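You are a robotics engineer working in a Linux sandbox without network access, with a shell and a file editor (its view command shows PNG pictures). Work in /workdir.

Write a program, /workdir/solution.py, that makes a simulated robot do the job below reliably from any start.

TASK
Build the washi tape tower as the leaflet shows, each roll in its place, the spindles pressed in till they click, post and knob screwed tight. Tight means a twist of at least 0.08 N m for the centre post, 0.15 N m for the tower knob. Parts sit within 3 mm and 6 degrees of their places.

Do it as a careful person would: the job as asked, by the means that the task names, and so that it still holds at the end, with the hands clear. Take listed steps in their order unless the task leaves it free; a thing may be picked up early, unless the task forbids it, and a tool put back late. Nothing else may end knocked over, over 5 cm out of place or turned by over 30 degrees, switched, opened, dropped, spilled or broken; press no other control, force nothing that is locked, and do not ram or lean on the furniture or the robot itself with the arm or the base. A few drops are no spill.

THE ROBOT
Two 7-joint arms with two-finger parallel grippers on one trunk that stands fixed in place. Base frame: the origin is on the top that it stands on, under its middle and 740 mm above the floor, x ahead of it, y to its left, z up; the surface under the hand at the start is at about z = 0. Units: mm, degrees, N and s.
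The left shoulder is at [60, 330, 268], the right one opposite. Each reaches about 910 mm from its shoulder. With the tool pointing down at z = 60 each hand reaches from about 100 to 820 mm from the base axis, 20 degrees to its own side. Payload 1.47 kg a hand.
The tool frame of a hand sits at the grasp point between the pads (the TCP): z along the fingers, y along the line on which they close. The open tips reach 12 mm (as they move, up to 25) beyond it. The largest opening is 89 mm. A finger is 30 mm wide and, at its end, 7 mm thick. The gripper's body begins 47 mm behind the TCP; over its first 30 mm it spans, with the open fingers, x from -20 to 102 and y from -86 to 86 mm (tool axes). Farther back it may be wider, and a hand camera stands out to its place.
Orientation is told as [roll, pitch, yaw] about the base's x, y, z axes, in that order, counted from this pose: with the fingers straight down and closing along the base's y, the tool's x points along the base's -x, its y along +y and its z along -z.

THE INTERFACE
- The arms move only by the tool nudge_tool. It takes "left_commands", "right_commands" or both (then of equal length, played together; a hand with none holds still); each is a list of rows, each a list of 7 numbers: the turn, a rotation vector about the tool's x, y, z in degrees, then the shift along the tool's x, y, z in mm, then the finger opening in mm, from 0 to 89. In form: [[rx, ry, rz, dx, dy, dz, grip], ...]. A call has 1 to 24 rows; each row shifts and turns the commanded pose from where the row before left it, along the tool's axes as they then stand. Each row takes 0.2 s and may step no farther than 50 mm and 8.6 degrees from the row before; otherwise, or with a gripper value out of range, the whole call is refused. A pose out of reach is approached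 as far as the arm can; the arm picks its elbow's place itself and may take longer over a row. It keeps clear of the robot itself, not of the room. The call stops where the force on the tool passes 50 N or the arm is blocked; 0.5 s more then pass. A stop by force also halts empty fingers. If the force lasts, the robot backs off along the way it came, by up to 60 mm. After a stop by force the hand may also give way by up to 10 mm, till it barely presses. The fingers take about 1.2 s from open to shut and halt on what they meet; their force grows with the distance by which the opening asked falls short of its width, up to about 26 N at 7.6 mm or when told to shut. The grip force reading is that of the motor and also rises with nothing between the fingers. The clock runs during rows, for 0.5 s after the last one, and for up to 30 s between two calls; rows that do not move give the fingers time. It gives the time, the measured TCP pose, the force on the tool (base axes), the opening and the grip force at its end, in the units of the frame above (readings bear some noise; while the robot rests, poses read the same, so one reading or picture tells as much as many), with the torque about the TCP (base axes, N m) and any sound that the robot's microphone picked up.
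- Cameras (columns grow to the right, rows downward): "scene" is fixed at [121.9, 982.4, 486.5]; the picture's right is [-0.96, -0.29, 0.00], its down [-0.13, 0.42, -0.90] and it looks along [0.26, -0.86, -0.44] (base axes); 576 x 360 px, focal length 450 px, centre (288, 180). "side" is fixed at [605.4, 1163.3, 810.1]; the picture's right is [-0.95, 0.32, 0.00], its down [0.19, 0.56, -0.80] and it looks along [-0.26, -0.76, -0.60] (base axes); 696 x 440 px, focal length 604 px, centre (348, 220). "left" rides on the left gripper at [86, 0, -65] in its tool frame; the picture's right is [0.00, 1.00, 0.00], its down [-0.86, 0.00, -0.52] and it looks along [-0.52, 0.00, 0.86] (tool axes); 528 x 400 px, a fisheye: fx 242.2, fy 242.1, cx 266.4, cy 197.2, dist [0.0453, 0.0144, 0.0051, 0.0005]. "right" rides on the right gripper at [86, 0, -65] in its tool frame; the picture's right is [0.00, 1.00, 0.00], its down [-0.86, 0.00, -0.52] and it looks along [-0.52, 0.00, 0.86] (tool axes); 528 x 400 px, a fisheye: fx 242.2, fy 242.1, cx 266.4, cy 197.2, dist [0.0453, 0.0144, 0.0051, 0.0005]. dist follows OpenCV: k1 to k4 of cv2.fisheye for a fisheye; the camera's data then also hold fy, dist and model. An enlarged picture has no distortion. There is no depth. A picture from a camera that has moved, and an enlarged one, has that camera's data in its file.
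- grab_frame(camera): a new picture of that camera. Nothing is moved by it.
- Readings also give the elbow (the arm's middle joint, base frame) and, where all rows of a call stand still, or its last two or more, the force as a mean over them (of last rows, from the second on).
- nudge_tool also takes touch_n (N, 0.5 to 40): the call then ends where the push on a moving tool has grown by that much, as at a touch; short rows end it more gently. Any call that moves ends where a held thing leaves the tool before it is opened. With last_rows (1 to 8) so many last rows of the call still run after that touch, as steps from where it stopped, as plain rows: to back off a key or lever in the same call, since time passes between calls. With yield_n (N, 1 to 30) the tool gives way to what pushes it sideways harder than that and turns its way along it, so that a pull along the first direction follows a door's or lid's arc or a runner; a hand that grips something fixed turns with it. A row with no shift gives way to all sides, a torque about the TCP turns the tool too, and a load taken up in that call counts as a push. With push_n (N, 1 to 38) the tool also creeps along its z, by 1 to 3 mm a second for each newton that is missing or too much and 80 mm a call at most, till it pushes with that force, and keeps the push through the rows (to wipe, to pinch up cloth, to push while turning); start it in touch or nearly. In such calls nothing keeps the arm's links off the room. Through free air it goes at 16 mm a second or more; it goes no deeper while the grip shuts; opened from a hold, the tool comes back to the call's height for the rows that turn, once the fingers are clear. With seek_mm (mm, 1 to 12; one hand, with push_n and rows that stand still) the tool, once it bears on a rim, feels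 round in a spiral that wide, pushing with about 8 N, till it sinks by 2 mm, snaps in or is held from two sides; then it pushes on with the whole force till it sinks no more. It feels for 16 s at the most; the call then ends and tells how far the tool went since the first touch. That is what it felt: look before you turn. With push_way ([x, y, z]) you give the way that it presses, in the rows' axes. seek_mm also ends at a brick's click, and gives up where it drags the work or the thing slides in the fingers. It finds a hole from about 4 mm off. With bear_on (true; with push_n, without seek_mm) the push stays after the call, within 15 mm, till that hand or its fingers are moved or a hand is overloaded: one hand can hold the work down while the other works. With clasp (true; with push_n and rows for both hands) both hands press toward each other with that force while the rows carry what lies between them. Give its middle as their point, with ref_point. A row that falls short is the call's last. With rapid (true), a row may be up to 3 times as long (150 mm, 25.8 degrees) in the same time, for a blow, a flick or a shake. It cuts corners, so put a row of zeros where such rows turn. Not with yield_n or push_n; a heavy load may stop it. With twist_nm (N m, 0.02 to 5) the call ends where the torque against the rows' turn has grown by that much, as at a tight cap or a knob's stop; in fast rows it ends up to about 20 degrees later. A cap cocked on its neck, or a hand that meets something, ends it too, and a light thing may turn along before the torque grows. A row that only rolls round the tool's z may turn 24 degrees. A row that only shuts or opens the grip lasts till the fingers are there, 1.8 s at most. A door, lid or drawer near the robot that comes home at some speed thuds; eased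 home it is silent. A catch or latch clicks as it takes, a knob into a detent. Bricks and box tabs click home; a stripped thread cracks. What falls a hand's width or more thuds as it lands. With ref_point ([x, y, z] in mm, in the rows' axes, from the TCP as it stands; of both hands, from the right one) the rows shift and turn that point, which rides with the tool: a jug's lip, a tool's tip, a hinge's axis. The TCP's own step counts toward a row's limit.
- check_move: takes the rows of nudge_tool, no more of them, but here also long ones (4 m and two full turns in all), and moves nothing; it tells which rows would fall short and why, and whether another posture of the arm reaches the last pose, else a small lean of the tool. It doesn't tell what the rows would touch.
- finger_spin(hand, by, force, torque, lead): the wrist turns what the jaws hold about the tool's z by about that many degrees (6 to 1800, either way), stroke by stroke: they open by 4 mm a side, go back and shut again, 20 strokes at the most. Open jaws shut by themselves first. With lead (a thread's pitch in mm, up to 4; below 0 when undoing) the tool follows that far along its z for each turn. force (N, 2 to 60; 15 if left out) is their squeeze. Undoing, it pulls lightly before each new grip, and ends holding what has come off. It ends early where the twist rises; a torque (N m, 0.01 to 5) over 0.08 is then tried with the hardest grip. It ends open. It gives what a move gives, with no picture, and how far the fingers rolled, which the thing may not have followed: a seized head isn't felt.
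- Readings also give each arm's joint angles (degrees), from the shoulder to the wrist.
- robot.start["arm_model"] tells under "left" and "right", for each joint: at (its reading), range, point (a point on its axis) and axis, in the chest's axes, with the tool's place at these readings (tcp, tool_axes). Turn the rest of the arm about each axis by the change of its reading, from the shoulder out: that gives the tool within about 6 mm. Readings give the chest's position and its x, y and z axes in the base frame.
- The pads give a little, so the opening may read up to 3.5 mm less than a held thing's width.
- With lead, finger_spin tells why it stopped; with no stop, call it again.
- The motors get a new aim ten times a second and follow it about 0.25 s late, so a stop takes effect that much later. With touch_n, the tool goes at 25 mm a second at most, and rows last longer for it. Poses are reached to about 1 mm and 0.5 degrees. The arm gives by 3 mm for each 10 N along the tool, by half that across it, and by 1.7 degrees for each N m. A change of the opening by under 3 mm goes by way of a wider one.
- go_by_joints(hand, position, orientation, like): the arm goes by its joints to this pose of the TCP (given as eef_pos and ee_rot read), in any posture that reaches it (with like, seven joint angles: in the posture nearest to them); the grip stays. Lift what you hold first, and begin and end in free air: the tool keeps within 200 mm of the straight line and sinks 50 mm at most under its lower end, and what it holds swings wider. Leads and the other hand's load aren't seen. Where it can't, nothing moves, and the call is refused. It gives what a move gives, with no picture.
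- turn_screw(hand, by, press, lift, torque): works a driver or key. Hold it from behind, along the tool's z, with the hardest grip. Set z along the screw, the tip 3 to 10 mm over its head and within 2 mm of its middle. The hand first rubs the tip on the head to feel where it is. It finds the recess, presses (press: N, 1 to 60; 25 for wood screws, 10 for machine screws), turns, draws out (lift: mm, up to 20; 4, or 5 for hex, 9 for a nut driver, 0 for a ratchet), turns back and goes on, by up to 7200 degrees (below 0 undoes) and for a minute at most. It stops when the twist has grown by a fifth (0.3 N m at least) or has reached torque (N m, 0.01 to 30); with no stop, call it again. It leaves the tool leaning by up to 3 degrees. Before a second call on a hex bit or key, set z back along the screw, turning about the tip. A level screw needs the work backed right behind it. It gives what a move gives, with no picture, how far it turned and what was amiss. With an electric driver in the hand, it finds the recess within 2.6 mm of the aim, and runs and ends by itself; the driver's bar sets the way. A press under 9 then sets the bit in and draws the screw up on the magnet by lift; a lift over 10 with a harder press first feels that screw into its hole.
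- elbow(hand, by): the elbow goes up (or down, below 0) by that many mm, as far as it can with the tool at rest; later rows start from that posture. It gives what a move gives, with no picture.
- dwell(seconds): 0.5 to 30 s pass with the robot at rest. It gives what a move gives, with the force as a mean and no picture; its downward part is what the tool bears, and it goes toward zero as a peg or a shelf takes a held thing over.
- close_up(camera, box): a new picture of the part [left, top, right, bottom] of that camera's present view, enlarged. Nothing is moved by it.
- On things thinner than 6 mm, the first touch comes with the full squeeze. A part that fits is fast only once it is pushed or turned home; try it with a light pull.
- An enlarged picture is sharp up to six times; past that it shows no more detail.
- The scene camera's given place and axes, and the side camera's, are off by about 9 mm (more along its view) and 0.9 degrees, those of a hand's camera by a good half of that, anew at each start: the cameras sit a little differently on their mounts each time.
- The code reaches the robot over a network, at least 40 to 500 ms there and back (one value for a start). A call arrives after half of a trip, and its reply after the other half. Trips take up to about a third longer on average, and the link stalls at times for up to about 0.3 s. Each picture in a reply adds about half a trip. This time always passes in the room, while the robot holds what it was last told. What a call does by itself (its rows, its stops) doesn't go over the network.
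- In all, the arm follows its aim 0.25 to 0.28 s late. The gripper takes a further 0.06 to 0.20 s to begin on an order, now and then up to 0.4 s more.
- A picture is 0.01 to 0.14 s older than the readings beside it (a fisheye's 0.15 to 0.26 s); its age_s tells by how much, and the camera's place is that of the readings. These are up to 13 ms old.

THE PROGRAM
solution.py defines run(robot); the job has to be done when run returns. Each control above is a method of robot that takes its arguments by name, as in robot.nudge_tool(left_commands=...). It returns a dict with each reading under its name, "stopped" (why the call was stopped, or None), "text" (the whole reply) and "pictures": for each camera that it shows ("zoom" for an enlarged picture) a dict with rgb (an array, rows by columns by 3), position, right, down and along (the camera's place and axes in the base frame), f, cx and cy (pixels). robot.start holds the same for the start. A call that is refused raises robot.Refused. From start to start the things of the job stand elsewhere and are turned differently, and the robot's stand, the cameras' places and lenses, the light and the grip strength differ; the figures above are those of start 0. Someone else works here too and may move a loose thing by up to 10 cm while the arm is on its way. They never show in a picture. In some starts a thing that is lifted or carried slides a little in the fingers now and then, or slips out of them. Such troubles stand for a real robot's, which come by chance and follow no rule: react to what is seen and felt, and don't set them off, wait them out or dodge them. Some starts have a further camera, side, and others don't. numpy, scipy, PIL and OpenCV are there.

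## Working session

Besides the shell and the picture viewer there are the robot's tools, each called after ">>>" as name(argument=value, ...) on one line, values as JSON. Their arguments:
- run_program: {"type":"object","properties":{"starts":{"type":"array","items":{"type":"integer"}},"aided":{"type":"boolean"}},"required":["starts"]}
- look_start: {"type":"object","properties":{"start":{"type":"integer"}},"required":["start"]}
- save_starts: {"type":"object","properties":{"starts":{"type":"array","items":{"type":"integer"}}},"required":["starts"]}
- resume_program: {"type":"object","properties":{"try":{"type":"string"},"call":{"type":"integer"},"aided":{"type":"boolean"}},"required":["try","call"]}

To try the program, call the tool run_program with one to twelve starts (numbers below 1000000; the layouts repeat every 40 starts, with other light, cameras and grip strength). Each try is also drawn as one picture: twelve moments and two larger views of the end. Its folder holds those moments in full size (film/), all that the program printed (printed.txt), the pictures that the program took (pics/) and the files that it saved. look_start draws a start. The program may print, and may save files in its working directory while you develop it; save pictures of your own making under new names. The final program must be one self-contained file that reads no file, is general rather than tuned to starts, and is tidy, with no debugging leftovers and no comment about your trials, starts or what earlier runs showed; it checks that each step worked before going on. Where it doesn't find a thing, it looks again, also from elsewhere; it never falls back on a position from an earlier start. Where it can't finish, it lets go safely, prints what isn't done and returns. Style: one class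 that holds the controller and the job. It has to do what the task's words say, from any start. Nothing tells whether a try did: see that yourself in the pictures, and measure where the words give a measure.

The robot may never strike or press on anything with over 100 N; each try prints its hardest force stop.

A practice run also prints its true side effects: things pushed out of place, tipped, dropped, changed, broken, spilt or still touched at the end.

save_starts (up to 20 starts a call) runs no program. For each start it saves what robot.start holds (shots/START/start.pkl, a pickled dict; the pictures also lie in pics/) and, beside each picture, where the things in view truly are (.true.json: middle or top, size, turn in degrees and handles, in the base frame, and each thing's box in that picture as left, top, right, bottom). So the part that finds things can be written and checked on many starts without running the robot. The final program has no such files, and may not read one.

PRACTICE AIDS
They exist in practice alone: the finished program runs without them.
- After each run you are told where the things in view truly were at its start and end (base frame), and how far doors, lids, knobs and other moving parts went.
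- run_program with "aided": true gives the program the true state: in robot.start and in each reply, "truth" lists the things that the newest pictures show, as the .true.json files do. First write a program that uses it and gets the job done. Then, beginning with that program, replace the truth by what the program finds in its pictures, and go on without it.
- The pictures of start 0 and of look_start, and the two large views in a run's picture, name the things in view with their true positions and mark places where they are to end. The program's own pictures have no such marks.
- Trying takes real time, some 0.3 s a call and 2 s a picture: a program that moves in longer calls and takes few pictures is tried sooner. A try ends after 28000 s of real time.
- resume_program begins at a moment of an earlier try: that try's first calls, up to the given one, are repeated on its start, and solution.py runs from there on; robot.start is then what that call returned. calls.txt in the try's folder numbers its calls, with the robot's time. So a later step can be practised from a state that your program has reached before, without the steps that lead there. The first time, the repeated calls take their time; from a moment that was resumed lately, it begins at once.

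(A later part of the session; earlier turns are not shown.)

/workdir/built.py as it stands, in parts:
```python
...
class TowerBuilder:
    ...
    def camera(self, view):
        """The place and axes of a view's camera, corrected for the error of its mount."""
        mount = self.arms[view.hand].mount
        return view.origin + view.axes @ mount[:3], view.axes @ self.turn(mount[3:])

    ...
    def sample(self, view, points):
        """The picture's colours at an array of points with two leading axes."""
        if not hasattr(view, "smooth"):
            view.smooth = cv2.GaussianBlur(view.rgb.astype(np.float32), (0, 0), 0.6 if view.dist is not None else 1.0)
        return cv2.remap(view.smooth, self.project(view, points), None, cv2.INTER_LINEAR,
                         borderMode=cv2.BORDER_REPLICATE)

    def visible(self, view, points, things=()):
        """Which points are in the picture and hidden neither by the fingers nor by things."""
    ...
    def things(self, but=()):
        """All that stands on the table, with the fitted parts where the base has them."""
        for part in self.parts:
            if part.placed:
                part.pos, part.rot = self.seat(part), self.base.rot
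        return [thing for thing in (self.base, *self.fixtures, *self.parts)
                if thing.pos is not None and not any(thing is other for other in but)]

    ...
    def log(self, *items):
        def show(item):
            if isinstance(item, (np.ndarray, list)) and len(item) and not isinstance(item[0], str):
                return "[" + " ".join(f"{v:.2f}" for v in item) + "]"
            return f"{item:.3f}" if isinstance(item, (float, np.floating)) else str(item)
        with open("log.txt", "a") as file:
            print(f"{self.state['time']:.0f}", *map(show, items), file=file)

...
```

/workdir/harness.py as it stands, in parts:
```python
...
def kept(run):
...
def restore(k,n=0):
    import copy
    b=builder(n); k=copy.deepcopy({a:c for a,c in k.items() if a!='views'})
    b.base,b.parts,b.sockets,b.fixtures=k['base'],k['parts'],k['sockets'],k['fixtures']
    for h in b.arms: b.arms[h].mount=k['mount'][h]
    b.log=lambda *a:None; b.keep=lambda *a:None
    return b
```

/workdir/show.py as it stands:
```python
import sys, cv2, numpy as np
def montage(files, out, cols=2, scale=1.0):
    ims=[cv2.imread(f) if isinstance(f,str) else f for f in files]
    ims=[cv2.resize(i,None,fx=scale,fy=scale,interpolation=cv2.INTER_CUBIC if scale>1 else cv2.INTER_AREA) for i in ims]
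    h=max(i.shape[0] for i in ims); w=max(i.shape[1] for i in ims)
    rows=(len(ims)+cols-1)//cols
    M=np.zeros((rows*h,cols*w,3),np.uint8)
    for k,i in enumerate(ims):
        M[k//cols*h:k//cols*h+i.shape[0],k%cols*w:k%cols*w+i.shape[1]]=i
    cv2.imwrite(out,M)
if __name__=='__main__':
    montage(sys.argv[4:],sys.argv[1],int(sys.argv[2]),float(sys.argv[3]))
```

```bash
cd /workdir; cat > t9.py <<'E'
from harness import *
K=kept('020_start5')
k=[k for k in K if k['tag']=='seek'][0]
b=restore(k); views=k['views']; part=b.parts[1]
old=[kk for kk in K if kk['tag']=='survey'][0]
bo=restore(old); bo.parts=[kk for kk in K if kk['tag']=='pick'][0]['parts']
X,Y=np.meshgrid(np.arange(200,640,2.),np.arange(-60,460,2.))
G=np.dstack([X,Y,0*X])
def flat(b,v,things):
    c=np.log(b.sample(v,G)+10); eye=b.camera(v)[0]
    w=np.clip(1-(b.flat(G-eye)/(1.3*eye[2]))**2,0,1)*b.visible(v,G,things)
    w=cv2.erode(w.astype(np.float32),np.ones((3,3)))
    m=cv2.GaussianBlur(c*(w>0)[...,None],(0,0),12)/(cv2.GaussianBlur((w>0).astype(np.float32),(0,0),12)[...,None]+1e-3)
    return c-m,w
F=[flat(bo,v,bo.things()) for v in old['views']]
W=sum(w for _,w in F); ref=sum(c*w[...,None] for c,w in F)/(W[...,None]+1e-6)
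N=[flat(b,v,b.things(but=[part])) for v in views]
show=lambda c,w:(np.clip(128+300*c[...,::-1],0,255)*(w>0)[...,None]).astype(np.uint8)
row=[show(ref,W)]+[show(c,w) for c,w in N]
D=[np.linalg.norm(c-ref,axis=2)*(w>0)*(W>0) for c,w in N]
ws=sum(w*(W>0) for _,w in N)
tot=sum(np.minimum(d,.3)*w for d,(_,w) in zip(D,N))/(ws+.05)
g=lambda d:cv2.cvtColor(np.clip(d*800,0,255).astype(np.uint8),cv2.COLOR_GRAY2BGR)
cv2.imwrite('v/a.png',cv2.resize(np.vstack([np.hstack(row),np.hstack([g(tot)]+[g(d) for d in D])]),None,fx=1.8,fy=1.8))
E
python3 t9.py
```

```text
(no output)
```

View /workdir/v/a.png

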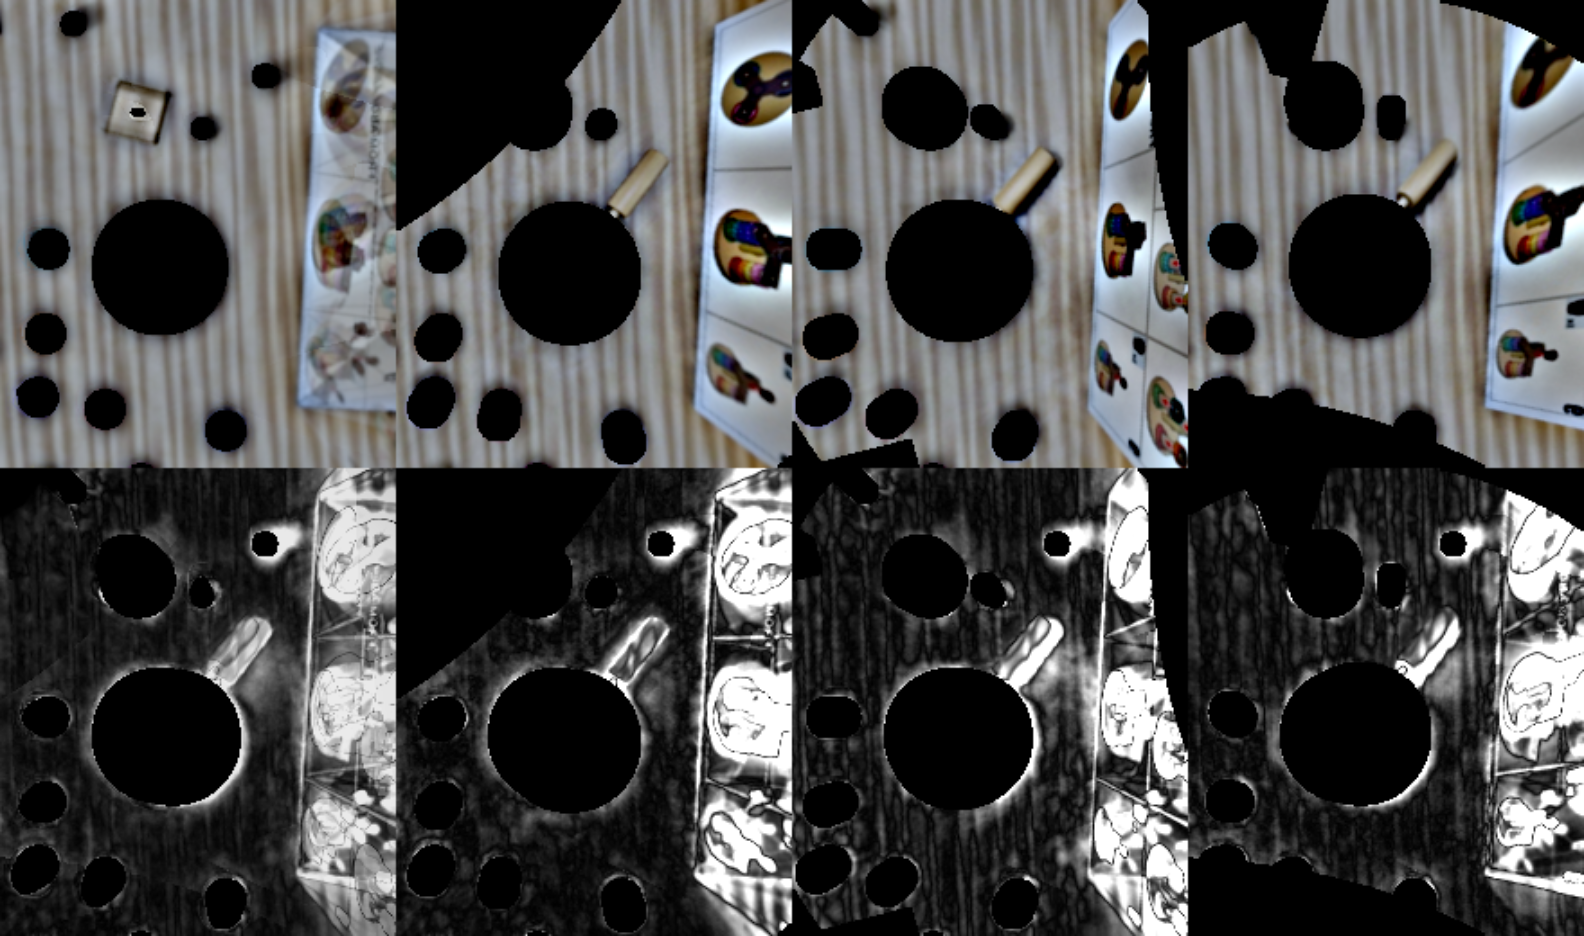

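```bash
cd /workdir && wc -l parts/*.py && cat parts/10_head.py parts/20_motion.py
```

```text
   74 parts/10_head.py
  270 parts/20_motion.py
  237 parts/30_vision.py
  105 parts/40_scan.py
  187 parts/50_survey.py
  132 parts/60_plan.py
  533 parts/70_job.py
   24 parts/90_debug.py
 1562 total
"""Builds the washi tape tower of the leaflet.

The hand cameras are calibrated on the coloured rings of the base. Every part is then found
by matching its outline to the pictures, measured again in the fingers, and set in by touch.
Lengths are in mm and angles in degrees, in the robot's base frame unless told otherwise.
"""
from types import SimpleNamespace

import cv2
import numpy as np
from scipy.ndimage import median_filter, minimum_filter1d
from scipy.spatial.transform import Rotation

UP = np.array([0.0, 0.0, 1.0])
TOOL_DOWN = np.diag([-1.0, 1.0, -1.0])
CAMERA_AT = np.array([86.0, 0.0, -65.0])
CAMERA_AXES = np.array([[0.0, 1.0, 0.0], [-0.856, 0.0, -0.517], [-0.517, 0.0, 0.856]]).T
LYING = np.array([[0.0, 0.0, 1.0], [0.0, 1.0, 0.0], [-1.0, 0.0, 0.0]])
WRIST = 247.0
OPEN = 89.0

# The map of the table: its cell size and the x and y of its cells.
CELL = 2.0
MAP_X, MAP_Y = np.arange(-40.0, 760.0, CELL), np.arange(-640.0, 1000.0, CELL)

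# The leaflet's rolls in its order: colour, ring and the height of the roll's foot.
ROLLS = [
    ("brown", "brown", 15), ("green", "green", 15), ("red", "red", 15),
    ("cream", "brown", 45), ("teal", "green", 30), ("orange", "red", 30),
    ("black", "brown", 60), ("blue", "green", 45), ("yellow", "red", 45),
    ("purple", "green", 60), ("pink", "red", 60),
]

# Colours against the table, as logarithms: brightness, red to green, yellow to blue.
COLOURS = {
    "red": (-0.36, 0.42, 0.11), "orange": (-0.18, 0.20, 0.33), "yellow": (-0.04, -0.03, 0.32),
    "pink": (0.07, 0.13, -0.21), "green": (-0.30, -0.32, -0.02), "teal": (-0.22, -0.47, -0.40),
    "blue": (-0.27, -0.22, -0.60), "purple": (-0.20, 0.06, -0.49), "brown": (-0.41, 0.09, 0.03),
    "cream": (0.19, -0.11, -0.18), "black": (-0.60, -0.04, -0.14), "spindle": (-0.50, 0.10, 0.21),
    "post": (-0.46, 0.20, 0.55), "knob": (-0.62, 0.09, 0.03), "plate": (-0.42, 0.02, -0.13),
}

# For each kind of part: its width in the fingers, the height of the finger tips over its
# foot, and the height in the tower at which its foot meets the hole or pin that takes it.
HANDLING = {
    "post": (15.7, 33.0, 25.0), "spindle": (26.0, 45.0, 15.0), "roll": (42.0, 4.0, 89.0),
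    "wide roll": (42.0, 12.0, 89.0), "plate": (30.0, 2.0, 99.0), "knob": (27.5, 11.0, 99.0),
    "base": (6.0, 17.0, 0.0),
}

# The leans of the hand that are tried for a part, in this order.
LEANS = (0.0, 15.0, -15.0, 25.0, -25.0, 33.0)
# The twist in N m at which a part is tight.
TIGHT = {"post": 0.08, "knob": 0.15}

# The turned parts as (radius, height), from the foot up.
PROFILES = {
    "base": [(74, 0), (74, 15), (3, 15), (3, 25)],
    "post": [(7.85, 0), (7.85, 66), (3, 66), (3, 82.5), (2, 84)],
    "spindle": [(13, 0.5), (13, 72), (11.4, 75), (5, 75), (5, 81), (3.8, 83)],
    "roll": [(21, 0), (21, 15), (16.5, 15), (15, 15)],
    "wide roll": [(21, 0), (21, 30), (16.5, 30), (15, 30)],
    "knob": [(11, 0), (11, 6), (9.5, 8.5), (13.8, 12), (13.8, 24), (9.8, 28)],
}
# Circles on which a part shows its colour.
SKINS = {
    "post": [(7.85, 25), (7.85, 40), (7.85, 55)],
    "spindle": [(13, 25), (13, 45), (13, 65)],
    "roll": [(18.8, 0), (18.8, 15)],
    "wide roll": [(18.8, 0), (18.8, 30)],
    "knob": [(5, 28), (12, 26), (13.8, 18)],
}
RING_CIRCLES = [(24.9, 15.45), (16.5, 15.45), (13.3, 15.0)]
SOCKETS = 46.0 * np.array([[1.0, 0.0, 0.0], [-0.5, 0.866, 0.0], [-0.5, -0.866, 0.0]])


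class TowerBuilder:
    """The controller of the two arms and the job that they do."""

    def __init__(self, robot):
        self.robot = robot
        self.state = robot.start
        self.arms = {}
        for hand, side in (("left", 1), ("right", -1)):
            model = robot.start["arm_model"][hand]
            self.arms[hand] = SimpleNamespace(
                model=model, side=side, shoulder=np.array([*model["point"][0][:2], 0.0]),
                aim=self.pose(hand), grip=OPEN, lens=self.view(hand, robot.start["pictures"][hand]),
                mount=np.zeros(6), calibrated=False, parked=False)
        self.chest = np.array(robot.start["chest position"], float)
        self.hand, self.clicked, self.popped = "left", False, False
        self.leaflet, self.boards, self.bare = 495.0, None, None
        self.base, self.base_lost, self.sockets = self.part("base", None, "base", None, 0.0), False, {}
        self.parts = [self.part("post", "post", "centre post", None, 15.0)]
        self.parts += [self.part("spindle", "spindle", f"spindle in the {ring} ring", ring, 6.0)
                       for ring in ("brown", "green", "red")]
        self.parts += [self.part("wide roll" if colour == "brown" else "roll", colour, f"{colour} roll", ring, height)
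                       for colour, ring, height in ROLLS]
        self.parts += [self.part("plate", "plate", "plate", None, 81.0), self.part("knob", "knob", "knob", None, 90.0)]
        self.shapes = self.make_shapes()
        self.fixtures = [self.thing("column", arm.shoulder) for arm in self.arms.values()]
        self.fixtures.append(self.thing("column", np.zeros(3)))

    # ------------------------------------------------------------------ geometry

    @staticmethod
    def turn(vector):
        """The rotation matrix of a rotation vector."""
        return cv2.Rodrigues(np.radians(np.asarray(vector, float)))[0]

    @staticmethod
    def turn_vector(matrix):
        return Rotation.from_matrix(matrix).as_rotvec(degrees=True)

    @staticmethod
    def ray(angle):
        """Level unit vectors for headings."""
        angle = np.radians(angle)
        return np.stack([np.cos(angle), np.sin(angle), np.zeros_like(angle)], -1)

    @staticmethod
    def heading(vector):
        return np.degrees(np.arctan2(vector[1], vector[0]))

    @staticmethod
    def wrap(angle):
        return (angle + 180.0) % 360.0 - 180.0

    @staticmethod
    def flat(vector):
        """The level length of vectors."""
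        return np.linalg.norm(np.asarray(vector)[..., :2], axis=-1)

    @staticmethod
    def at_height(point, z):
        return np.array([point[0], point[1], z], float)

    def tool(self, heading, lean=0.0):
        """Tool axes with the camera's side towards heading; the wrist leans over to that side."""
        return self.turn(UP * (heading + 180.0)) @ TOOL_DOWN @ self.turn([0.0, -lean, 0.0])

    # ------------------------------------------------------------------ arm model

    def forward(self, hand, joints):
        """The tool's pose and the joints' axes and points at these joint angles."""
        model = self.arms[hand].model
        rot, shift, axes, points = np.eye(3), self.chest, [], []
        for axis, point, angle in zip(model["axis"], model["point"], joints - model["at"]):
            axes.append(rot @ axis)
            points.append(rot @ point + shift)
            step = self.turn(np.array(axis) * angle)
            shift, rot = shift + rot @ (point - step @ point), rot @ step
        return (rot @ model["tcp"] + shift, rot @ np.array(model["tool_axes"]).T,
                np.array(axes), np.array(points))

    def posture(self, hand, pos, rot):
        """Joint angles with the elbow upright for a tool pose, or None if it is out of reach."""
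        arm = self.arms[hand]
        low, high = np.array(arm.model["range"]).T + np.array([[4.0], [-4.0]])
        azimuth, roll, _ = self.wrist_angles(hand, pos, rot)
        joints = np.array([-arm.side * azimuth, 0.0, 0.0, 130.0, 0.0, 50.0, arm.side * roll])
        for _ in range(25):
            now, now_rot, axes, points = self.forward(hand, joints)
            error = np.r_[pos - now, 3.5 * self.turn_vector(rot @ now_rot.T)]
            if np.linalg.norm(error) < 1.0:
                return joints
            jacobian = np.vstack([np.cross(axes, now - points).T, 200.0 * axes.T])
            jacobian[:, 2] = 0.0
            step = jacobian.T @ np.linalg.solve(jacobian @ jacobian.T + 50.0 * np.eye(6), error)
            joints = np.clip(joints + np.clip(np.degrees(step), -25.0, 25.0), low, high)
        return None

    def wrist_angles(self, hand, pos, rot):
        """The arm's azimuth, and the tool's roll and swing from the vertical relative to it."""
        azimuth = self.heading(pos - WRIST * rot[:, 2] - self.arms[hand].shoulder)
        swing = np.cross(-UP, rot[:, 2])
        angle = np.degrees(np.arctan2(np.linalg.norm(swing), -rot[2, 2]))
        swing *= angle / max(np.linalg.norm(swing), 1e-9)
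        roll = self.wrap(self.heading(self.turn(-swing) @ rot[:, 0]) - azimuth)
        return azimuth, roll, swing

    # ------------------------------------------------------------------ motion

    @staticmethod
    def other(hand):
        return "right" if hand == "left" else "left"

    def pose(self, hand):
        rot = Rotation.from_euler("xyz", self.state[hand + "_ee_rot"], degrees=True).as_matrix()
        return np.array(self.state[hand + "_eef_pos"], float), rot @ TOOL_DOWN

    def force(self, hand):
        return np.array(self.state.get(hand + "_mean force", self.state[hand + "_force"]), float)

    def gap(self, hand):
        return self.state[hand + "_finger_gap"]

    def call(self, control, **options):
        """Uses a control of the robot, and notes its readings and what it has heard."""
        reply = getattr(self.robot, control)(**options)
        if "left_eef_pos" in reply:
            self.state = reply
        sounds = str(reply.get("heard", ""))
        if sounds: self.log("HEARD", control, sounds)
        self.clicked |= "snap" in sounds or "click" in sounds
        self.popped |= "pop" in sounds
        return reply

    def follow(self, hand, poses, step=40.0, spin=20.0, rest=1, **guard):
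        """Leads the tool through poses in straight rows. Returns why it stopped early, or None."""
        arm = self.arms[hand]
        rows, ends = [], []
        pos, rot = arm.aim
        for next_pos, next_rot in poses:
            turn = self.turn_vector(rot.T @ next_rot)
            rolls = np.linalg.norm(turn[:2]) < 1e-3 and np.linalg.norm(next_pos - pos) < 1e-3
            count = max(np.linalg.norm(next_pos - pos) / step,
                        np.linalg.norm(turn) / (spin if rolls else min(spin, 8.4)), 1e-6)
            count = int(np.ceil(count - 1e-9))
            shift = (next_pos - pos) / count
            for _ in range(count):
                rows.append([*(turn / count), *(rot.T @ shift), arm.grip])
                pos, rot = pos + shift, rot @ self.turn(turn / count)
                ends.append((pos, rot))
        rows += [[0.0] * 6 + [arm.grip]] * rest
        ends += [(pos, rot)] * rest
        for first in range(0, len(rows), 24):
            batch = [[float(value) for value in row] for row in rows[first:first + 24]]
            stopped = self.call("nudge_tool", **{hand + "_commands": batch}, **guard)["stopped"]
            if stopped:
                now, now_rot = self.pose(hand)
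                arm.aim = (now, arm.aim[1] if np.allclose(arm.aim[1], rot) else now_rot)
                return stopped
            arm.aim = ends[first + len(batch) - 1]
        return None

    def shift(self, hand, by, **options):
        pos, rot = self.arms[hand].aim
        return self.follow(hand, [(pos + by, rot)], **options)

    def arrive(self, hand, poses, **options):
        """Follows poses through free air and makes sure that the tool ends at the last one."""
        pos, rot = poses[-1]
        for _ in range(4):
            stopped = self.follow(hand, poses, **options)
            if stopped:
                raise RuntimeError(f"the {hand} arm was stopped: {stopped}")
            now, now_rot = self.pose(hand)
            miss, skew = np.linalg.norm(now - pos), np.linalg.norm(self.turn_vector(now_rot.T @ rot))
            if miss < 2.0 and skew < 0.7:
                return
            self.arms[hand].aim, poses = (now, now_rot), [(pos, rot)]
            if miss > 25.0 or skew > 15.0:
                break
        raise RuntimeError(f"the {hand} arm does not reach {pos.round()}")

    def open_up(self, hand):
        """Makes sure that the fingers hold nothing, with little room taken."""
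        if self.arms[hand].grip == 0.0:
            self.set_grip(hand, min(self.gap(hand) + 10.0, OPEN))

    def set_grip(self, hand, opening):
        self.arms[hand].grip = float(opening)
        self.follow(hand, [], rest=2)

    def jump(self, hand, pos, rot):
        """Goes by the joints into the posture with the elbow upright."""
        like = self.posture(hand, pos, rot)
        angles = Rotation.from_matrix(rot @ TOOL_DOWN).as_euler("xyz", degrees=True)
        options = {} if like is None else {"like": like.tolist()}
        try:
            stopped = self.call("go_by_joints", hand=hand, position=pos.tolist(), orientation=angles.tolist(),
                                **options)["stopped"]
        except self.robot.Refused:
            return False
        self.arms[hand].aim = self.pose(hand) if stopped else (pos, rot)
        return not stopped

    def keep_back(self, pos, rot):
        """The nearest pose at which the hand and its load stay in front of the leaning leaflets."""
        corners = np.array([[112, 15, -65], [112, -15, -65], [-55, 0, -82], [0, 92, -44], [0, -92, -44],
                            [60, 0, 40], [-60, 0, 40], [0, 45, 70], [0, -45, 70], [0, 0, -WRIST]])
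        beyond = ((pos + corners @ rot.T) @ [1.0, 0.0, -0.55]).max() - self.leaflet + 15.0
        return pos - [max(beyond, pos[0] - self.leaflet - 30.0, 0.0), 0.0, 0.0], rot

    def route(self, hand, start, goal):
        """Poses from start to goal that sweep round the shoulder within the wrist's range."""
        shoulder = self.arms[hand].shoulder
        ends = []
        for pos, rot in (start, goal):
            _, roll, swing = self.wrist_angles(hand, pos, rot)
            ends.append(np.r_[self.heading(pos - shoulder), self.flat(pos - shoulder), pos[2], roll, swing])
        change = ends[1] - ends[0]
        turns = abs(change[0]) + abs(change[3]) + np.linalg.norm(change[4:])
        length = np.linalg.norm([np.radians(change[0]) * max(ends[0][1], ends[1][1]), *change[1:3]])
        count = int(max(length / 36.0, turns / 7.5)) + 1
        poses = []
        for share in np.arange(1, count) / count:
            azimuth, radius, z, roll, *swing = ends[0] + share * change
            radius = max(radius, min(300.0, radius + 4.0 * abs(change[0]) * share * (1 - share)))
            pos = self.at_height(shoulder + radius * self.ray(azimuth), z)
            swing = self.turn(swing)
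            azimuth = self.heading(pos + WRIST * swing @ UP - shoulder)
            poses.append(self.keep_back(pos, swing @ self.tool(azimuth + roll)))
        return poses + [goal]

    def way_to(self, hand, pos, rot, height):
        """Poses that rise, cross the table in front of the leaflets and come down at a pose."""
        ends = []
        for end_pos, end_rot in (self.arms[hand].aim, (pos, rot)):
            high = self.at_height(end_pos, max(end_pos[2], height))
            ends.append([(high, end_rot), self.keep_back(high, end_rot)])
        return ends[0] + self.route(hand, ends[0][1], ends[1][1]) + [ends[1][0], (pos, rot)]

    def travel(self, hand, pos, rot, height=190.0):
        """Goes to a pose over the top of all things, with the other arm out of the way."""
        self.park(self.other(hand))
        self.arms[hand].parked, self.hand = False, hand
        self.arrive(hand, self.way_to(hand, pos, rot, height))

    def reachable(self, hand, pos, rot):
        """Asks the robot whether the way to a pose is open to the arm."""
        self.park(self.other(hand))
        poses = self.way_to(hand, pos, rot, 190.0)
        poses = poses[:2] + poses[2:-3][::len(poses) // 19 + 1] + poses[-3:]
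        rows = [[*map(float, self.turn_vector(rot0.T @ rot1)), *map(float, rot0.T @ (pos1 - pos0)), 60.0]
                for (pos0, rot0), (pos1, rot1) in zip([self.arms[hand].aim] + poses, poses)]
        text = self.call("check_move", **{hand + "_commands": rows})["text"]
        if "every row is in reach" not in text: self.log("check", hand, pos, text[:300])
        return "every row is in reach" in text

    def park(self, hand):
        """Takes an arm up and to its own side, with the elbow upright."""
        arm = self.arms[hand]
        if arm.parked:
            return
        pos, rot = arm.aim
        near = arm.shoulder + 330.0 * self.ray(self.heading(pos - arm.shoulder)) + 330.0 * UP
        self.follow(hand, [(self.at_height(pos, max(pos[2], 260.0)), rot), (near, rot)])
        place = arm.shoulder + 320.0 * self.ray(50.0 * arm.side) + 330.0 * UP, self.tool(50.0 * arm.side)
        if not self.jump(hand, *place):
            self.arrive(hand, self.way_to(hand, *place, 330.0))
        arm.parked = True
```

```bash
cd /workdir && cat parts/30_vision.py parts/40_scan.py
```

```text
    # ------------------------------------------------------------------ shapes

    def circle(self, radius, height, centre=np.zeros(3)):
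        """Rows of point, tangent and the normal of a face that must be in view."""
        angles = np.linspace(0.0, 360.0, int(np.clip(3.0 * radius, 12, 90)), endpoint=False)
        out = self.ray(angles)
        return np.hstack([centre + radius * out + height * UP, self.ray(angles + 90.0), 0.0 * out])

    def line(self, start, end, face=np.zeros(3)):
        length = np.linalg.norm(end - start)
        count = int(max(length / 2.5, 1))
        points = start + np.outer((np.arange(count) + 0.5) / count, end - start)
        return np.hstack([points, np.tile([*(end - start) / length, *face], (count, 1))])

    def make_shapes(self):
        """For each kind of thing its sharp edges, its turned sides and cylinders that fill it."""
        shapes = {}
        for kind, profile in PROFILES.items():
            spans = [(*low, *high) for low, high in zip(profile, profile[1:]) if high[1] > low[1]]
            shapes[kind] = SimpleNamespace(
                edges=[self.circle(*corner) for corner in profile],
                sides=[(r0, z0, z1) for r0, z0, r1, z1 in spans if r0 == r1],
                solids=[(0.0, 0.0, min(r0, r1), z0, z1) for r0, z0, r1, z1 in spans])
        for kind, circles in SKINS.items():
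            shapes[kind].skin = np.vstack([self.circle(*circle)[:, :3] for circle in circles])
        shapes["base"].edges += [self.circle(*ring, socket) for socket in SOCKETS for ring in RING_CIRCLES]
        plate = shapes["plate"] = SimpleNamespace(edges=[self.circle(3.7, 9.0)], sides=[], solids=[])
        plate.skin = np.vstack([self.line(0.2 * socket, 0.8 * socket)[:, :3] for socket in SOCKETS]) + 9.0 * UP
        for socket in SOCKETS:
            out = socket / 46.0
            side = np.cross(UP, out)
            corners = [along * out + across * side
                       for along, across in ((8.66, -15), (60, -15), (60, 15), (8.66, 15))]
            for start, end in zip(corners, corners[1:]):
                plate.edges += [self.line(start + 9.0 * UP, end + 9.0 * UP),
                                self.line(start, end, np.cross(end - start, UP))]
            plate.edges.append(self.circle(5.7, 9.0, socket))
            plate.solids += [(*(along * out[:2]), 15.0, 0.0, 9.0) for along in (10.0, 28.0, 45.0)]
        for shape in shapes.values():
            shape.edges = np.vstack(shape.edges)
        shapes["holder"] = SimpleNamespace(solids=[(0.0, 0.0, 40.0, 0.0, 16.0)])
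        shapes["column"] = SimpleNamespace(solids=[(0.0, 0.0, 64.0, 0.0, 15.0), (0.0, 0.0, 50.0, 0.0, 330.0)])
        return shapes

    @staticmethod
    def thing(kind, pos, rot=np.eye(3)):
        return SimpleNamespace(kind=kind, pos=np.array(pos, float), rot=rot)

    @staticmethod
    def part(kind, colour, name, ring, height):
        width, depth, entry = HANDLING[kind]
        return SimpleNamespace(
            kind=kind, colour=colour, name=name, ring=ring, height=height, width=width, depth=depth, entry=entry,
            pos=None, rot=np.eye(3), last_seen=None, hand=None, in_hand=None, disturbed=False, mishaps=0,
            placed=False, fast=kind not in ("post", "spindle", "knob"))

    @staticmethod
    def tips(gap):
        """How far the finger tips reach beyond the TCP."""
        return np.interp(gap, [16, 26, 42, 58, 74, 89], [25.0, 24.8, 23.6, 21.2, 17.5, 12.0])

    def hand_boxes(self, gap):
        """The hand as boxes in the tool frame: rows of lower and upper corners."""
        tip, half = self.tips(gap), gap / 2.0
        finger = [(-15.5, half, tip - 42, 15.5, half + 7, tip), (-9, half, tip - 50, 9, half + 13, tip - 9),
                  (-14, half, -48, 14, half + 30, tip - 45), (-14, 0, -80, 14, half + 47, -44)]
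        mirrored = [(x0, -y1, z0, x1, -y0, z1) for x0, y0, z0, x1, y1, z1 in finger]
        body = [(-24, -50, -100, 24, 50, -47), (-37, -50, -200, 37, 50, -100), (-55, -25, -119, -32, 25, -82),
                (30, -15, -99, 112, 15, -65)]
        return np.array(finger + mirrored + body, float)

    # ------------------------------------------------------------------ pictures

    def view(self, hand, picture):
        """A picture with the camera and the hand as they stood when it was taken."""
        return SimpleNamespace(
            hand=hand, rgb=picture["rgb"],
            origin=np.array(picture["position"], float),
            axes=np.array([picture["right"], picture["down"], picture["along"]], float).T,
            focal=np.array([picture["f"], picture.get("fy", picture["f"])]),
            centre=np.array([picture["cx"], picture["cy"]]), dist=picture.get("dist"),
            tool=self.pose(hand), gap=self.gap(hand))

    def grab(self, hand):
        return self.view(hand, self.call("grab_frame", camera=hand)["pictures"][hand])

    def zoom(self, hand, things, margin=8.0):
        """An enlarged picture of things."""
        lens, (pos, rot) = self.arms[hand].lens, self.pose(hand)
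        lens.origin, lens.axes = pos + rot @ CAMERA_AT, rot @ CAMERA_AXES
        points, across = self.contours(lens.origin, things)
        pixels = self.project(lens, np.vstack([points + margin * across, points - margin * across]))
        size = np.array(lens.rgb.shape[1::-1]) - 1
        low, high = np.clip(pixels.min(0), 0, size), np.clip(pixels.max(0), 0, size)
        side = np.clip((high - low).max(), 80, 300)
        low = np.clip((low + high - side) / 2, 0, size - side)
        reply = self.call("close_up", camera=hand, box=[int(value) for value in (*low, *(low + side))])
        return self.view(hand, reply["pictures"]["zoom"])

    def camera(self, view):
        """The place and axes of a view's camera, corrected for the error of its mount."""
        mount = self.arms[view.hand].mount
        return view.origin + view.axes @ mount[:3], view.axes @ self.turn(mount[3:])

    def project(self, view, points):
        origin, axes = self.camera(view)
        local = (points - origin) @ axes
        if view.dist is None:
            scale = 1.0 / np.maximum(local[..., 2], 1e-3)
        else:
            radius = self.flat(local) + 1e-9
            angle = np.arctan2(radius, local[..., 2])
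            scale = angle * np.polyval([*view.dist[::-1], 1.0], angle ** 2) / radius
        return (view.centre + view.focal * local[..., :2] * scale[..., None]).astype(np.float32)

    def sample(self, view, points):
        """The picture's colours at an array of points with two leading axes."""
        if not hasattr(view, "smooth"):
            view.smooth = cv2.GaussianBlur(view.rgb.astype(np.float32), (0, 0), 0.6 if view.dist is not None else 1.0)
        return cv2.remap(view.smooth, self.project(view, points), None, cv2.INTER_LINEAR,
                         borderMode=cv2.BORDER_REPLICATE)

    def visible(self, view, points, things=()):
        """Which points are in the picture and hidden neither by the fingers nor by things."""
        eye = self.camera(view)[0]
        pixels = self.project(view, points)
        seen = ((pixels > 4) & (pixels < np.array(view.rgb.shape[1::-1]) - 5)).all(-1)
        if view.dist is not None:
            seen &= self.flat(pixels - view.centre) < 1.1 * view.focal[0]
        pos, rot = view.tool
        start, way = (eye - pos) @ rot, (points - eye) @ rot + 1e-9
        for box in self.hand_boxes(view.gap)[:9]:
            low, high = (box[:3] - 0.7 - start) / way, (box[3:] + 0.7 - start) / way
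            enter, leave = np.minimum(low, high).max(-1), np.maximum(low, high).min(-1)
            seen &= (enter > leave) | (enter > 0.99) | (leave < 0.0)
        return seen & self.in_sight(eye, points, things)

    def in_sight(self, eye, points, things):
        seen = np.ones(points.shape[:-1], bool)
        for thing in things:
            start, way = (eye - thing.pos) @ thing.rot, (points - eye) @ thing.rot + 1e-9
            for x, y, radius, bottom, top in self.shapes[thing.kind].solids:
                low, high = (bottom + 0.2 - start[2]) / way[..., 2], (top - 0.2 - start[2]) / way[..., 2]
                enter, leave = np.maximum(np.minimum(low, high), 0.0), np.minimum(np.maximum(low, high), 1.0)
                off = start[:2] - (x, y)
                nearest = np.clip(-way[..., :2] @ off / self.flat(way) ** 2, enter, leave)
                seen &= (enter > leave) | (self.flat(off + nearest[..., None] * way[..., :2]) > radius - 0.25)
        return seen

    def contours(self, eye, things):
        """Points on the edges of things as seen from eye, and across each edge a unit step."""
        points, tangents = [], []
        for thing in things:
            shape, start = self.shapes[thing.kind], (eye - thing.pos) @ thing.rot
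            rows = [shape.edges[np.einsum("ij,ij->i", shape.edges[:, 6:], start - shape.edges[:, :3]) >= 0.0]]
            for radius, bottom, top in shape.sides:
                if self.flat(start) > radius + 1.0:
                    spread = np.degrees(np.arccos(radius / self.flat(start)))
                    for out in radius * self.ray(self.heading(start) + np.array([-spread, spread])):
                        rows.append(self.line(out + bottom * UP, out + top * UP))
            rows = np.vstack(rows)
            points.append(thing.pos + rows[:, :3] @ thing.rot.T)
            tangents.append(rows[:, 3:6] @ thing.rot.T)
        points, tangents = np.vstack(points), np.vstack(tangents)
        across = np.cross(points - eye, tangents)
        return points, across / np.linalg.norm(across, axis=1, keepdims=True)

    def outline(self, view, things, others):
        points, across = self.contours(self.camera(view)[0], things)
        seen = self.visible(view, points, [*things, *others])
        return points[seen], across[seen]

    def edge_profiles(self, view, points, across, offsets):
        """How strong an edge is, from 0 to 1, at these offsets across each point."""
        pixel = np.median(np.linalg.norm(points - view.origin, axis=1)) / view.focal[0]
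        colours = self.sample(view, points[:, None] + across[:, None] * offsets[:, None])
        half = max(int(round(1.0 * pixel / (offsets[1] - offsets[0]))), 1)
        padded = np.pad(colours, ((0, 0), (half, half), (0, 0)), mode="edge")
        change = np.linalg.norm(padded[:, 2 * half:] - padded[:, :-2 * half], axis=2)
        change /= colours.mean(2) + 25.0
        return change / (change + 0.12), pixel

    def match(self, views, things, spread, others=(), axes=np.eye(3), search=True):
        """Moves things as one body till their outline lies on the edges in the pictures.

        spread tells how far each of three shifts and three turns about axes may be off, and
        with six more numbers the same for the camera's mount. Returns how good the match is.
        """
        spread = np.r_[spread, np.zeros(12 - len(spread))]
        free = spread > 0
        random = np.random.default_rng(0)
        total, quality = np.zeros(free.sum()), 0.0
        for stage in range(3):
            pivot, slopes, profiles, pixels = things[0].pos, [], [], []
            reach = 2.5 * spread[:3].max() + 2.0 if search and stage == 0 else 3.0
            offsets = np.arange(-reach, reach + 0.01, 0.1)
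            for view in views:
                points, across = self.outline(view, things, others)
                if len(points) < 8:
                    continue
                eye, eye_axes = self.camera(view)
                slopes.append(np.hstack([
                    across @ axes, np.radians(np.cross(points - pivot, across)) @ axes,
                    -across @ view.axes, -np.radians(np.cross(points - eye, across)) @ eye_axes])[:, free])
                profile, pixel = self.edge_profiles(view, points, across, offsets)
                profiles.append(profile)
                pixels.append(np.full(len(points), max(pixel, 0.2)))
            if not slopes:
                return 0.0
            slopes, profiles, pixels = np.vstack(slopes), np.vstack(profiles), np.concatenate(pixels)
            step = np.zeros(free.sum())
            if search and stage == 0:
                some = random.permutation(len(slopes))[:400]
                for scale in (1.0, 0.4, 0.15):
                    trials = step + scale * spread[free] * random.uniform(-2.0, 2.0, (1500, len(step)))
                    index = np.clip(np.rint((trials @ slopes[some].T + reach) / 0.1), 0, len(offsets) - 1)
                    step = trials[profiles[some, index.astype(int)].mean(1).argmax()]
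            peaks = np.zeros_like(profiles)
            inner = profiles[:, 1:-1]
            peaks[:, 1:-1] = inner * ((inner >= profiles[:, :-2]) & (inner > profiles[:, 2:]))
            for width in (2.5, 1.8, 1.3, 1.3):
                miss = (offsets - (slopes @ step)[:, None]) / (width * pixels[:, None])
                scores = peaks * np.exp(-0.5 * miss ** 2)
                weights = (scores.max(1) / pixels) ** 2
                prior = 1.0 / spread[free] ** 2
                step = np.linalg.solve((slopes.T * weights) @ slopes + np.diag(prior),
                                       slopes.T @ (weights * offsets[scores.argmax(1)]) - prior * total)
            total += step
            quality = scores.max(1).mean()
            change = np.zeros(12)
            change[free] = step
            self.arms[views[0].hand].mount += change[6:]
            turn = self.turn(axes @ change[3:6])
            for thing in things:
                thing.pos, thing.rot = pivot + turn @ (thing.pos - pivot) + axes @ change[:3], turn @ thing.rot
        return quality

    # ------------------------------------------------------------------ searching the table

    def plan_view(self, view):
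        """The picture laid onto the table: its edges by their doubled angle, its warmth, and a weight."""
        if not hasattr(view, "plan"):
            eye, span = self.camera(view)[0], np.arange(-240, 241) * CELL
            around = np.dstack([*np.meshgrid(span, span), np.full((481, 481), -eye[2])])
            colours = self.sample(view, eye + around)
            slope = cv2.Sobel(colours, -1, 1, 0) + 1j * cv2.Sobel(colours, -1, 0, 1)
            edge = (slope ** 2).sum(2) / (4.0 * (colours.mean(2) + 25.0)) ** 2
            edge /= np.abs(edge) + 0.12 * np.sqrt(np.abs(edge)) + 1e-6
            weight = np.clip(1.0 - (self.flat(around) / (1.3 * eye[2])) ** 2, 0.0, 1.0)
            weight[weight > 0] *= self.visible(view, (eye + around)[weight > 0], self.fixtures)
            weight = cv2.erode(weight, np.ones((5, 5)))
            warmth = (colours[..., 0] - colours[..., 2]) / (colours.sum(2) + 15.0)
            view.plan = (np.dstack([edge.real, edge.imag, warmth, weight > 0]) * weight[..., None]).astype(np.float32)
        return view.plan

    def level(self, view, z, x=MAP_X[None], y=MAP_Y[:, None]):
        """The edges and weights of a view at points of height z, by default at the map's cells."""
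        eye = self.camera(view)[0]
        scale = eye[2] / (eye[2] - z) / CELL
        u, v = np.broadcast_arrays((x - eye[0]) * scale + 240, (y - eye[1]) * scale + 240)
        return cv2.remap(self.plan_view(view), u.astype(np.float32), v.astype(np.float32), cv2.INTER_LINEAR)

    def scan(self, views, kind, rot, z, levels):
        """For each cell of the map, how well the edges fit a thing that lies there."""
        thing, eye = self.thing(kind, z * UP, rot), 1e4 * UP + 1.0
        points, across = self.contours(eye, [thing])
        keep = self.in_sight(eye, points, [thing]) & (points[:, 2] > 3.0)
        points, normals = points[keep], (across[keep, 0] + 1j * across[keep, 1]) ** 2
        score = 0.0
        heights = np.round(points[:, 2] / 5.0) * 5.0
        half = int(self.flat(points).max() / CELL) + 2
        for height in np.unique(heights):
            if height not in levels:
                total = sum(self.level(view, height) for view in views)
                levels[height] = total[..., :2] / (total[..., 3:] + 0.25)
            kernel = np.zeros((2 * half + 1,) * 2, complex)
            cells = np.rint(points[heights == height, 1::-1] / CELL).astype(int) + half
            np.add.at(kernel, tuple(cells.T), normals[heights == height] / len(points))
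            score += cv2.filter2D(levels[height][..., 0], -1, kernel.real)
            score += cv2.filter2D(levels[height][..., 1], -1, kernel.imag)
        radius, bottom, top = (self.shapes[kind].sides or [(0, 0, 0)])[0]
        if rot[2, 2] > 0.9 and top - bottom > 50.0:
            sides, weight = 0.0, 2.0
            for view in views:
                eye = self.camera(view)[0]
                out = (MAP_X[None] - eye[0]) + 1j * (MAP_Y[:, None] - eye[1]) + 1e-3
                side = (1j * out / np.abs(out)).astype(np.complex64)
                normal = side ** 2
                for sign in (-radius, radius):
                    for height in (25.0, 40.0, 55.0, 68.0):
                        edge = self.level(view, height, MAP_X + sign * side.real, MAP_Y[:, None] + sign * side.imag)
                        sides += edge[..., 0] * normal.real + edge[..., 1] * normal.imag
                        weight += edge[..., 3]
            score = 0.4 * score + 0.6 * sides / weight
        return score

    def candidates(self, views, kind, poses, count, levels, allowed=True):
        """The best places for a thing in any of these poses, each a turn and a height."""
        scores = np.array([self.scan(views, kind, rot, z, levels) for rot, z in poses])
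        best, found = scores.max(0) * allowed, []
        for _ in range(count):
            row, column = np.unravel_index(best.argmax(), best.shape)
            rot, z = poses[scores[:, row, column].argmax()]
            found.append(self.thing(kind, [MAP_X[column], MAP_Y[row], z], rot))
            found[-1].score = best[row, column]
            cv2.circle(best, (int(column), int(row)), 10, 0.0, -1)
        return found

    def colour(self, views, thing, others=()):
        """A part's colour against the table round it: brightness, red to green, yellow to blue."""
        shape, tints = self.shapes[thing.kind], []
        for view in views:
            points = thing.pos + shape.skin @ thing.rot.T
            points = points[self.visible(view, points, [thing, *others])]
            ground = self.at_height(thing.pos, 0.0) + self.circle(45.0, 0.0)[:, :3]
            ground = ground[self.visible(view, ground, [thing, *others])]
            if len(points) > 5 and len(ground) > 20 and self.flat(thing.pos - view.origin) < 1.1 * view.origin[2]:
                own, table = (np.log(np.median(self.sample(view, p[None])[0], 0) + 10.0) for p in (points, ground))
                tints.append(own - table)
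        if not tints:
            return np.full(3, 9.0)
        red, green, blue = np.median(tints, 0)
        return np.array([(red + green + blue) / 3.0, red - green, (red + green) / 2.0 - blue])

    def mismatch(self, part, colour):
        return np.linalg.norm((colour - COLOURS[part.colour]) / [0.22, 0.06, 0.08])

    def map_table(self, views):
        """Finds the foot of the leaflets and the cells that lie on the table before them."""
        total = sum(self.level(view, 0.0) for view in views)
        warmth, seen = total[..., 2] / (total[..., 3] + 1e-6), total[..., 3] > 0.05
        reach = np.hypot(MAP_X - self.base.pos[0], MAP_Y[:, None] - self.base.pos[1])
        warmth /= np.median(warmth[seen & (reach < 200.0)])
        wood = (seen & (warmth > 0.6)).astype(np.float32)
        _, labels, stats, _ = cv2.connectedComponentsWithStats((seen & (warmth < 0.6)).astype(np.uint8))
        paper = (labels > 0) & (stats[labels, cv2.CC_STAT_AREA] > 900)
        onset = paper & (np.roll(cv2.blur(wood, (61, 1)), 31, 1) > 0.55) & (MAP_X > self.base.pos[0] + 80.0)
        feet = np.where(onset.any(1), MAP_X[onset.argmax(1)], MAP_X[-1])
        self.leaflet = np.median(feet[np.abs(MAP_Y - self.base.pos[1]) < 150.0])
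        self.boards = minimum_filter1d(np.minimum(median_filter(feet, 15), self.leaflet + 185.0), 9)
        self.bare = cv2.blur(wood, (45, 45)) * (MAP_X < self.boards[:, None])
```

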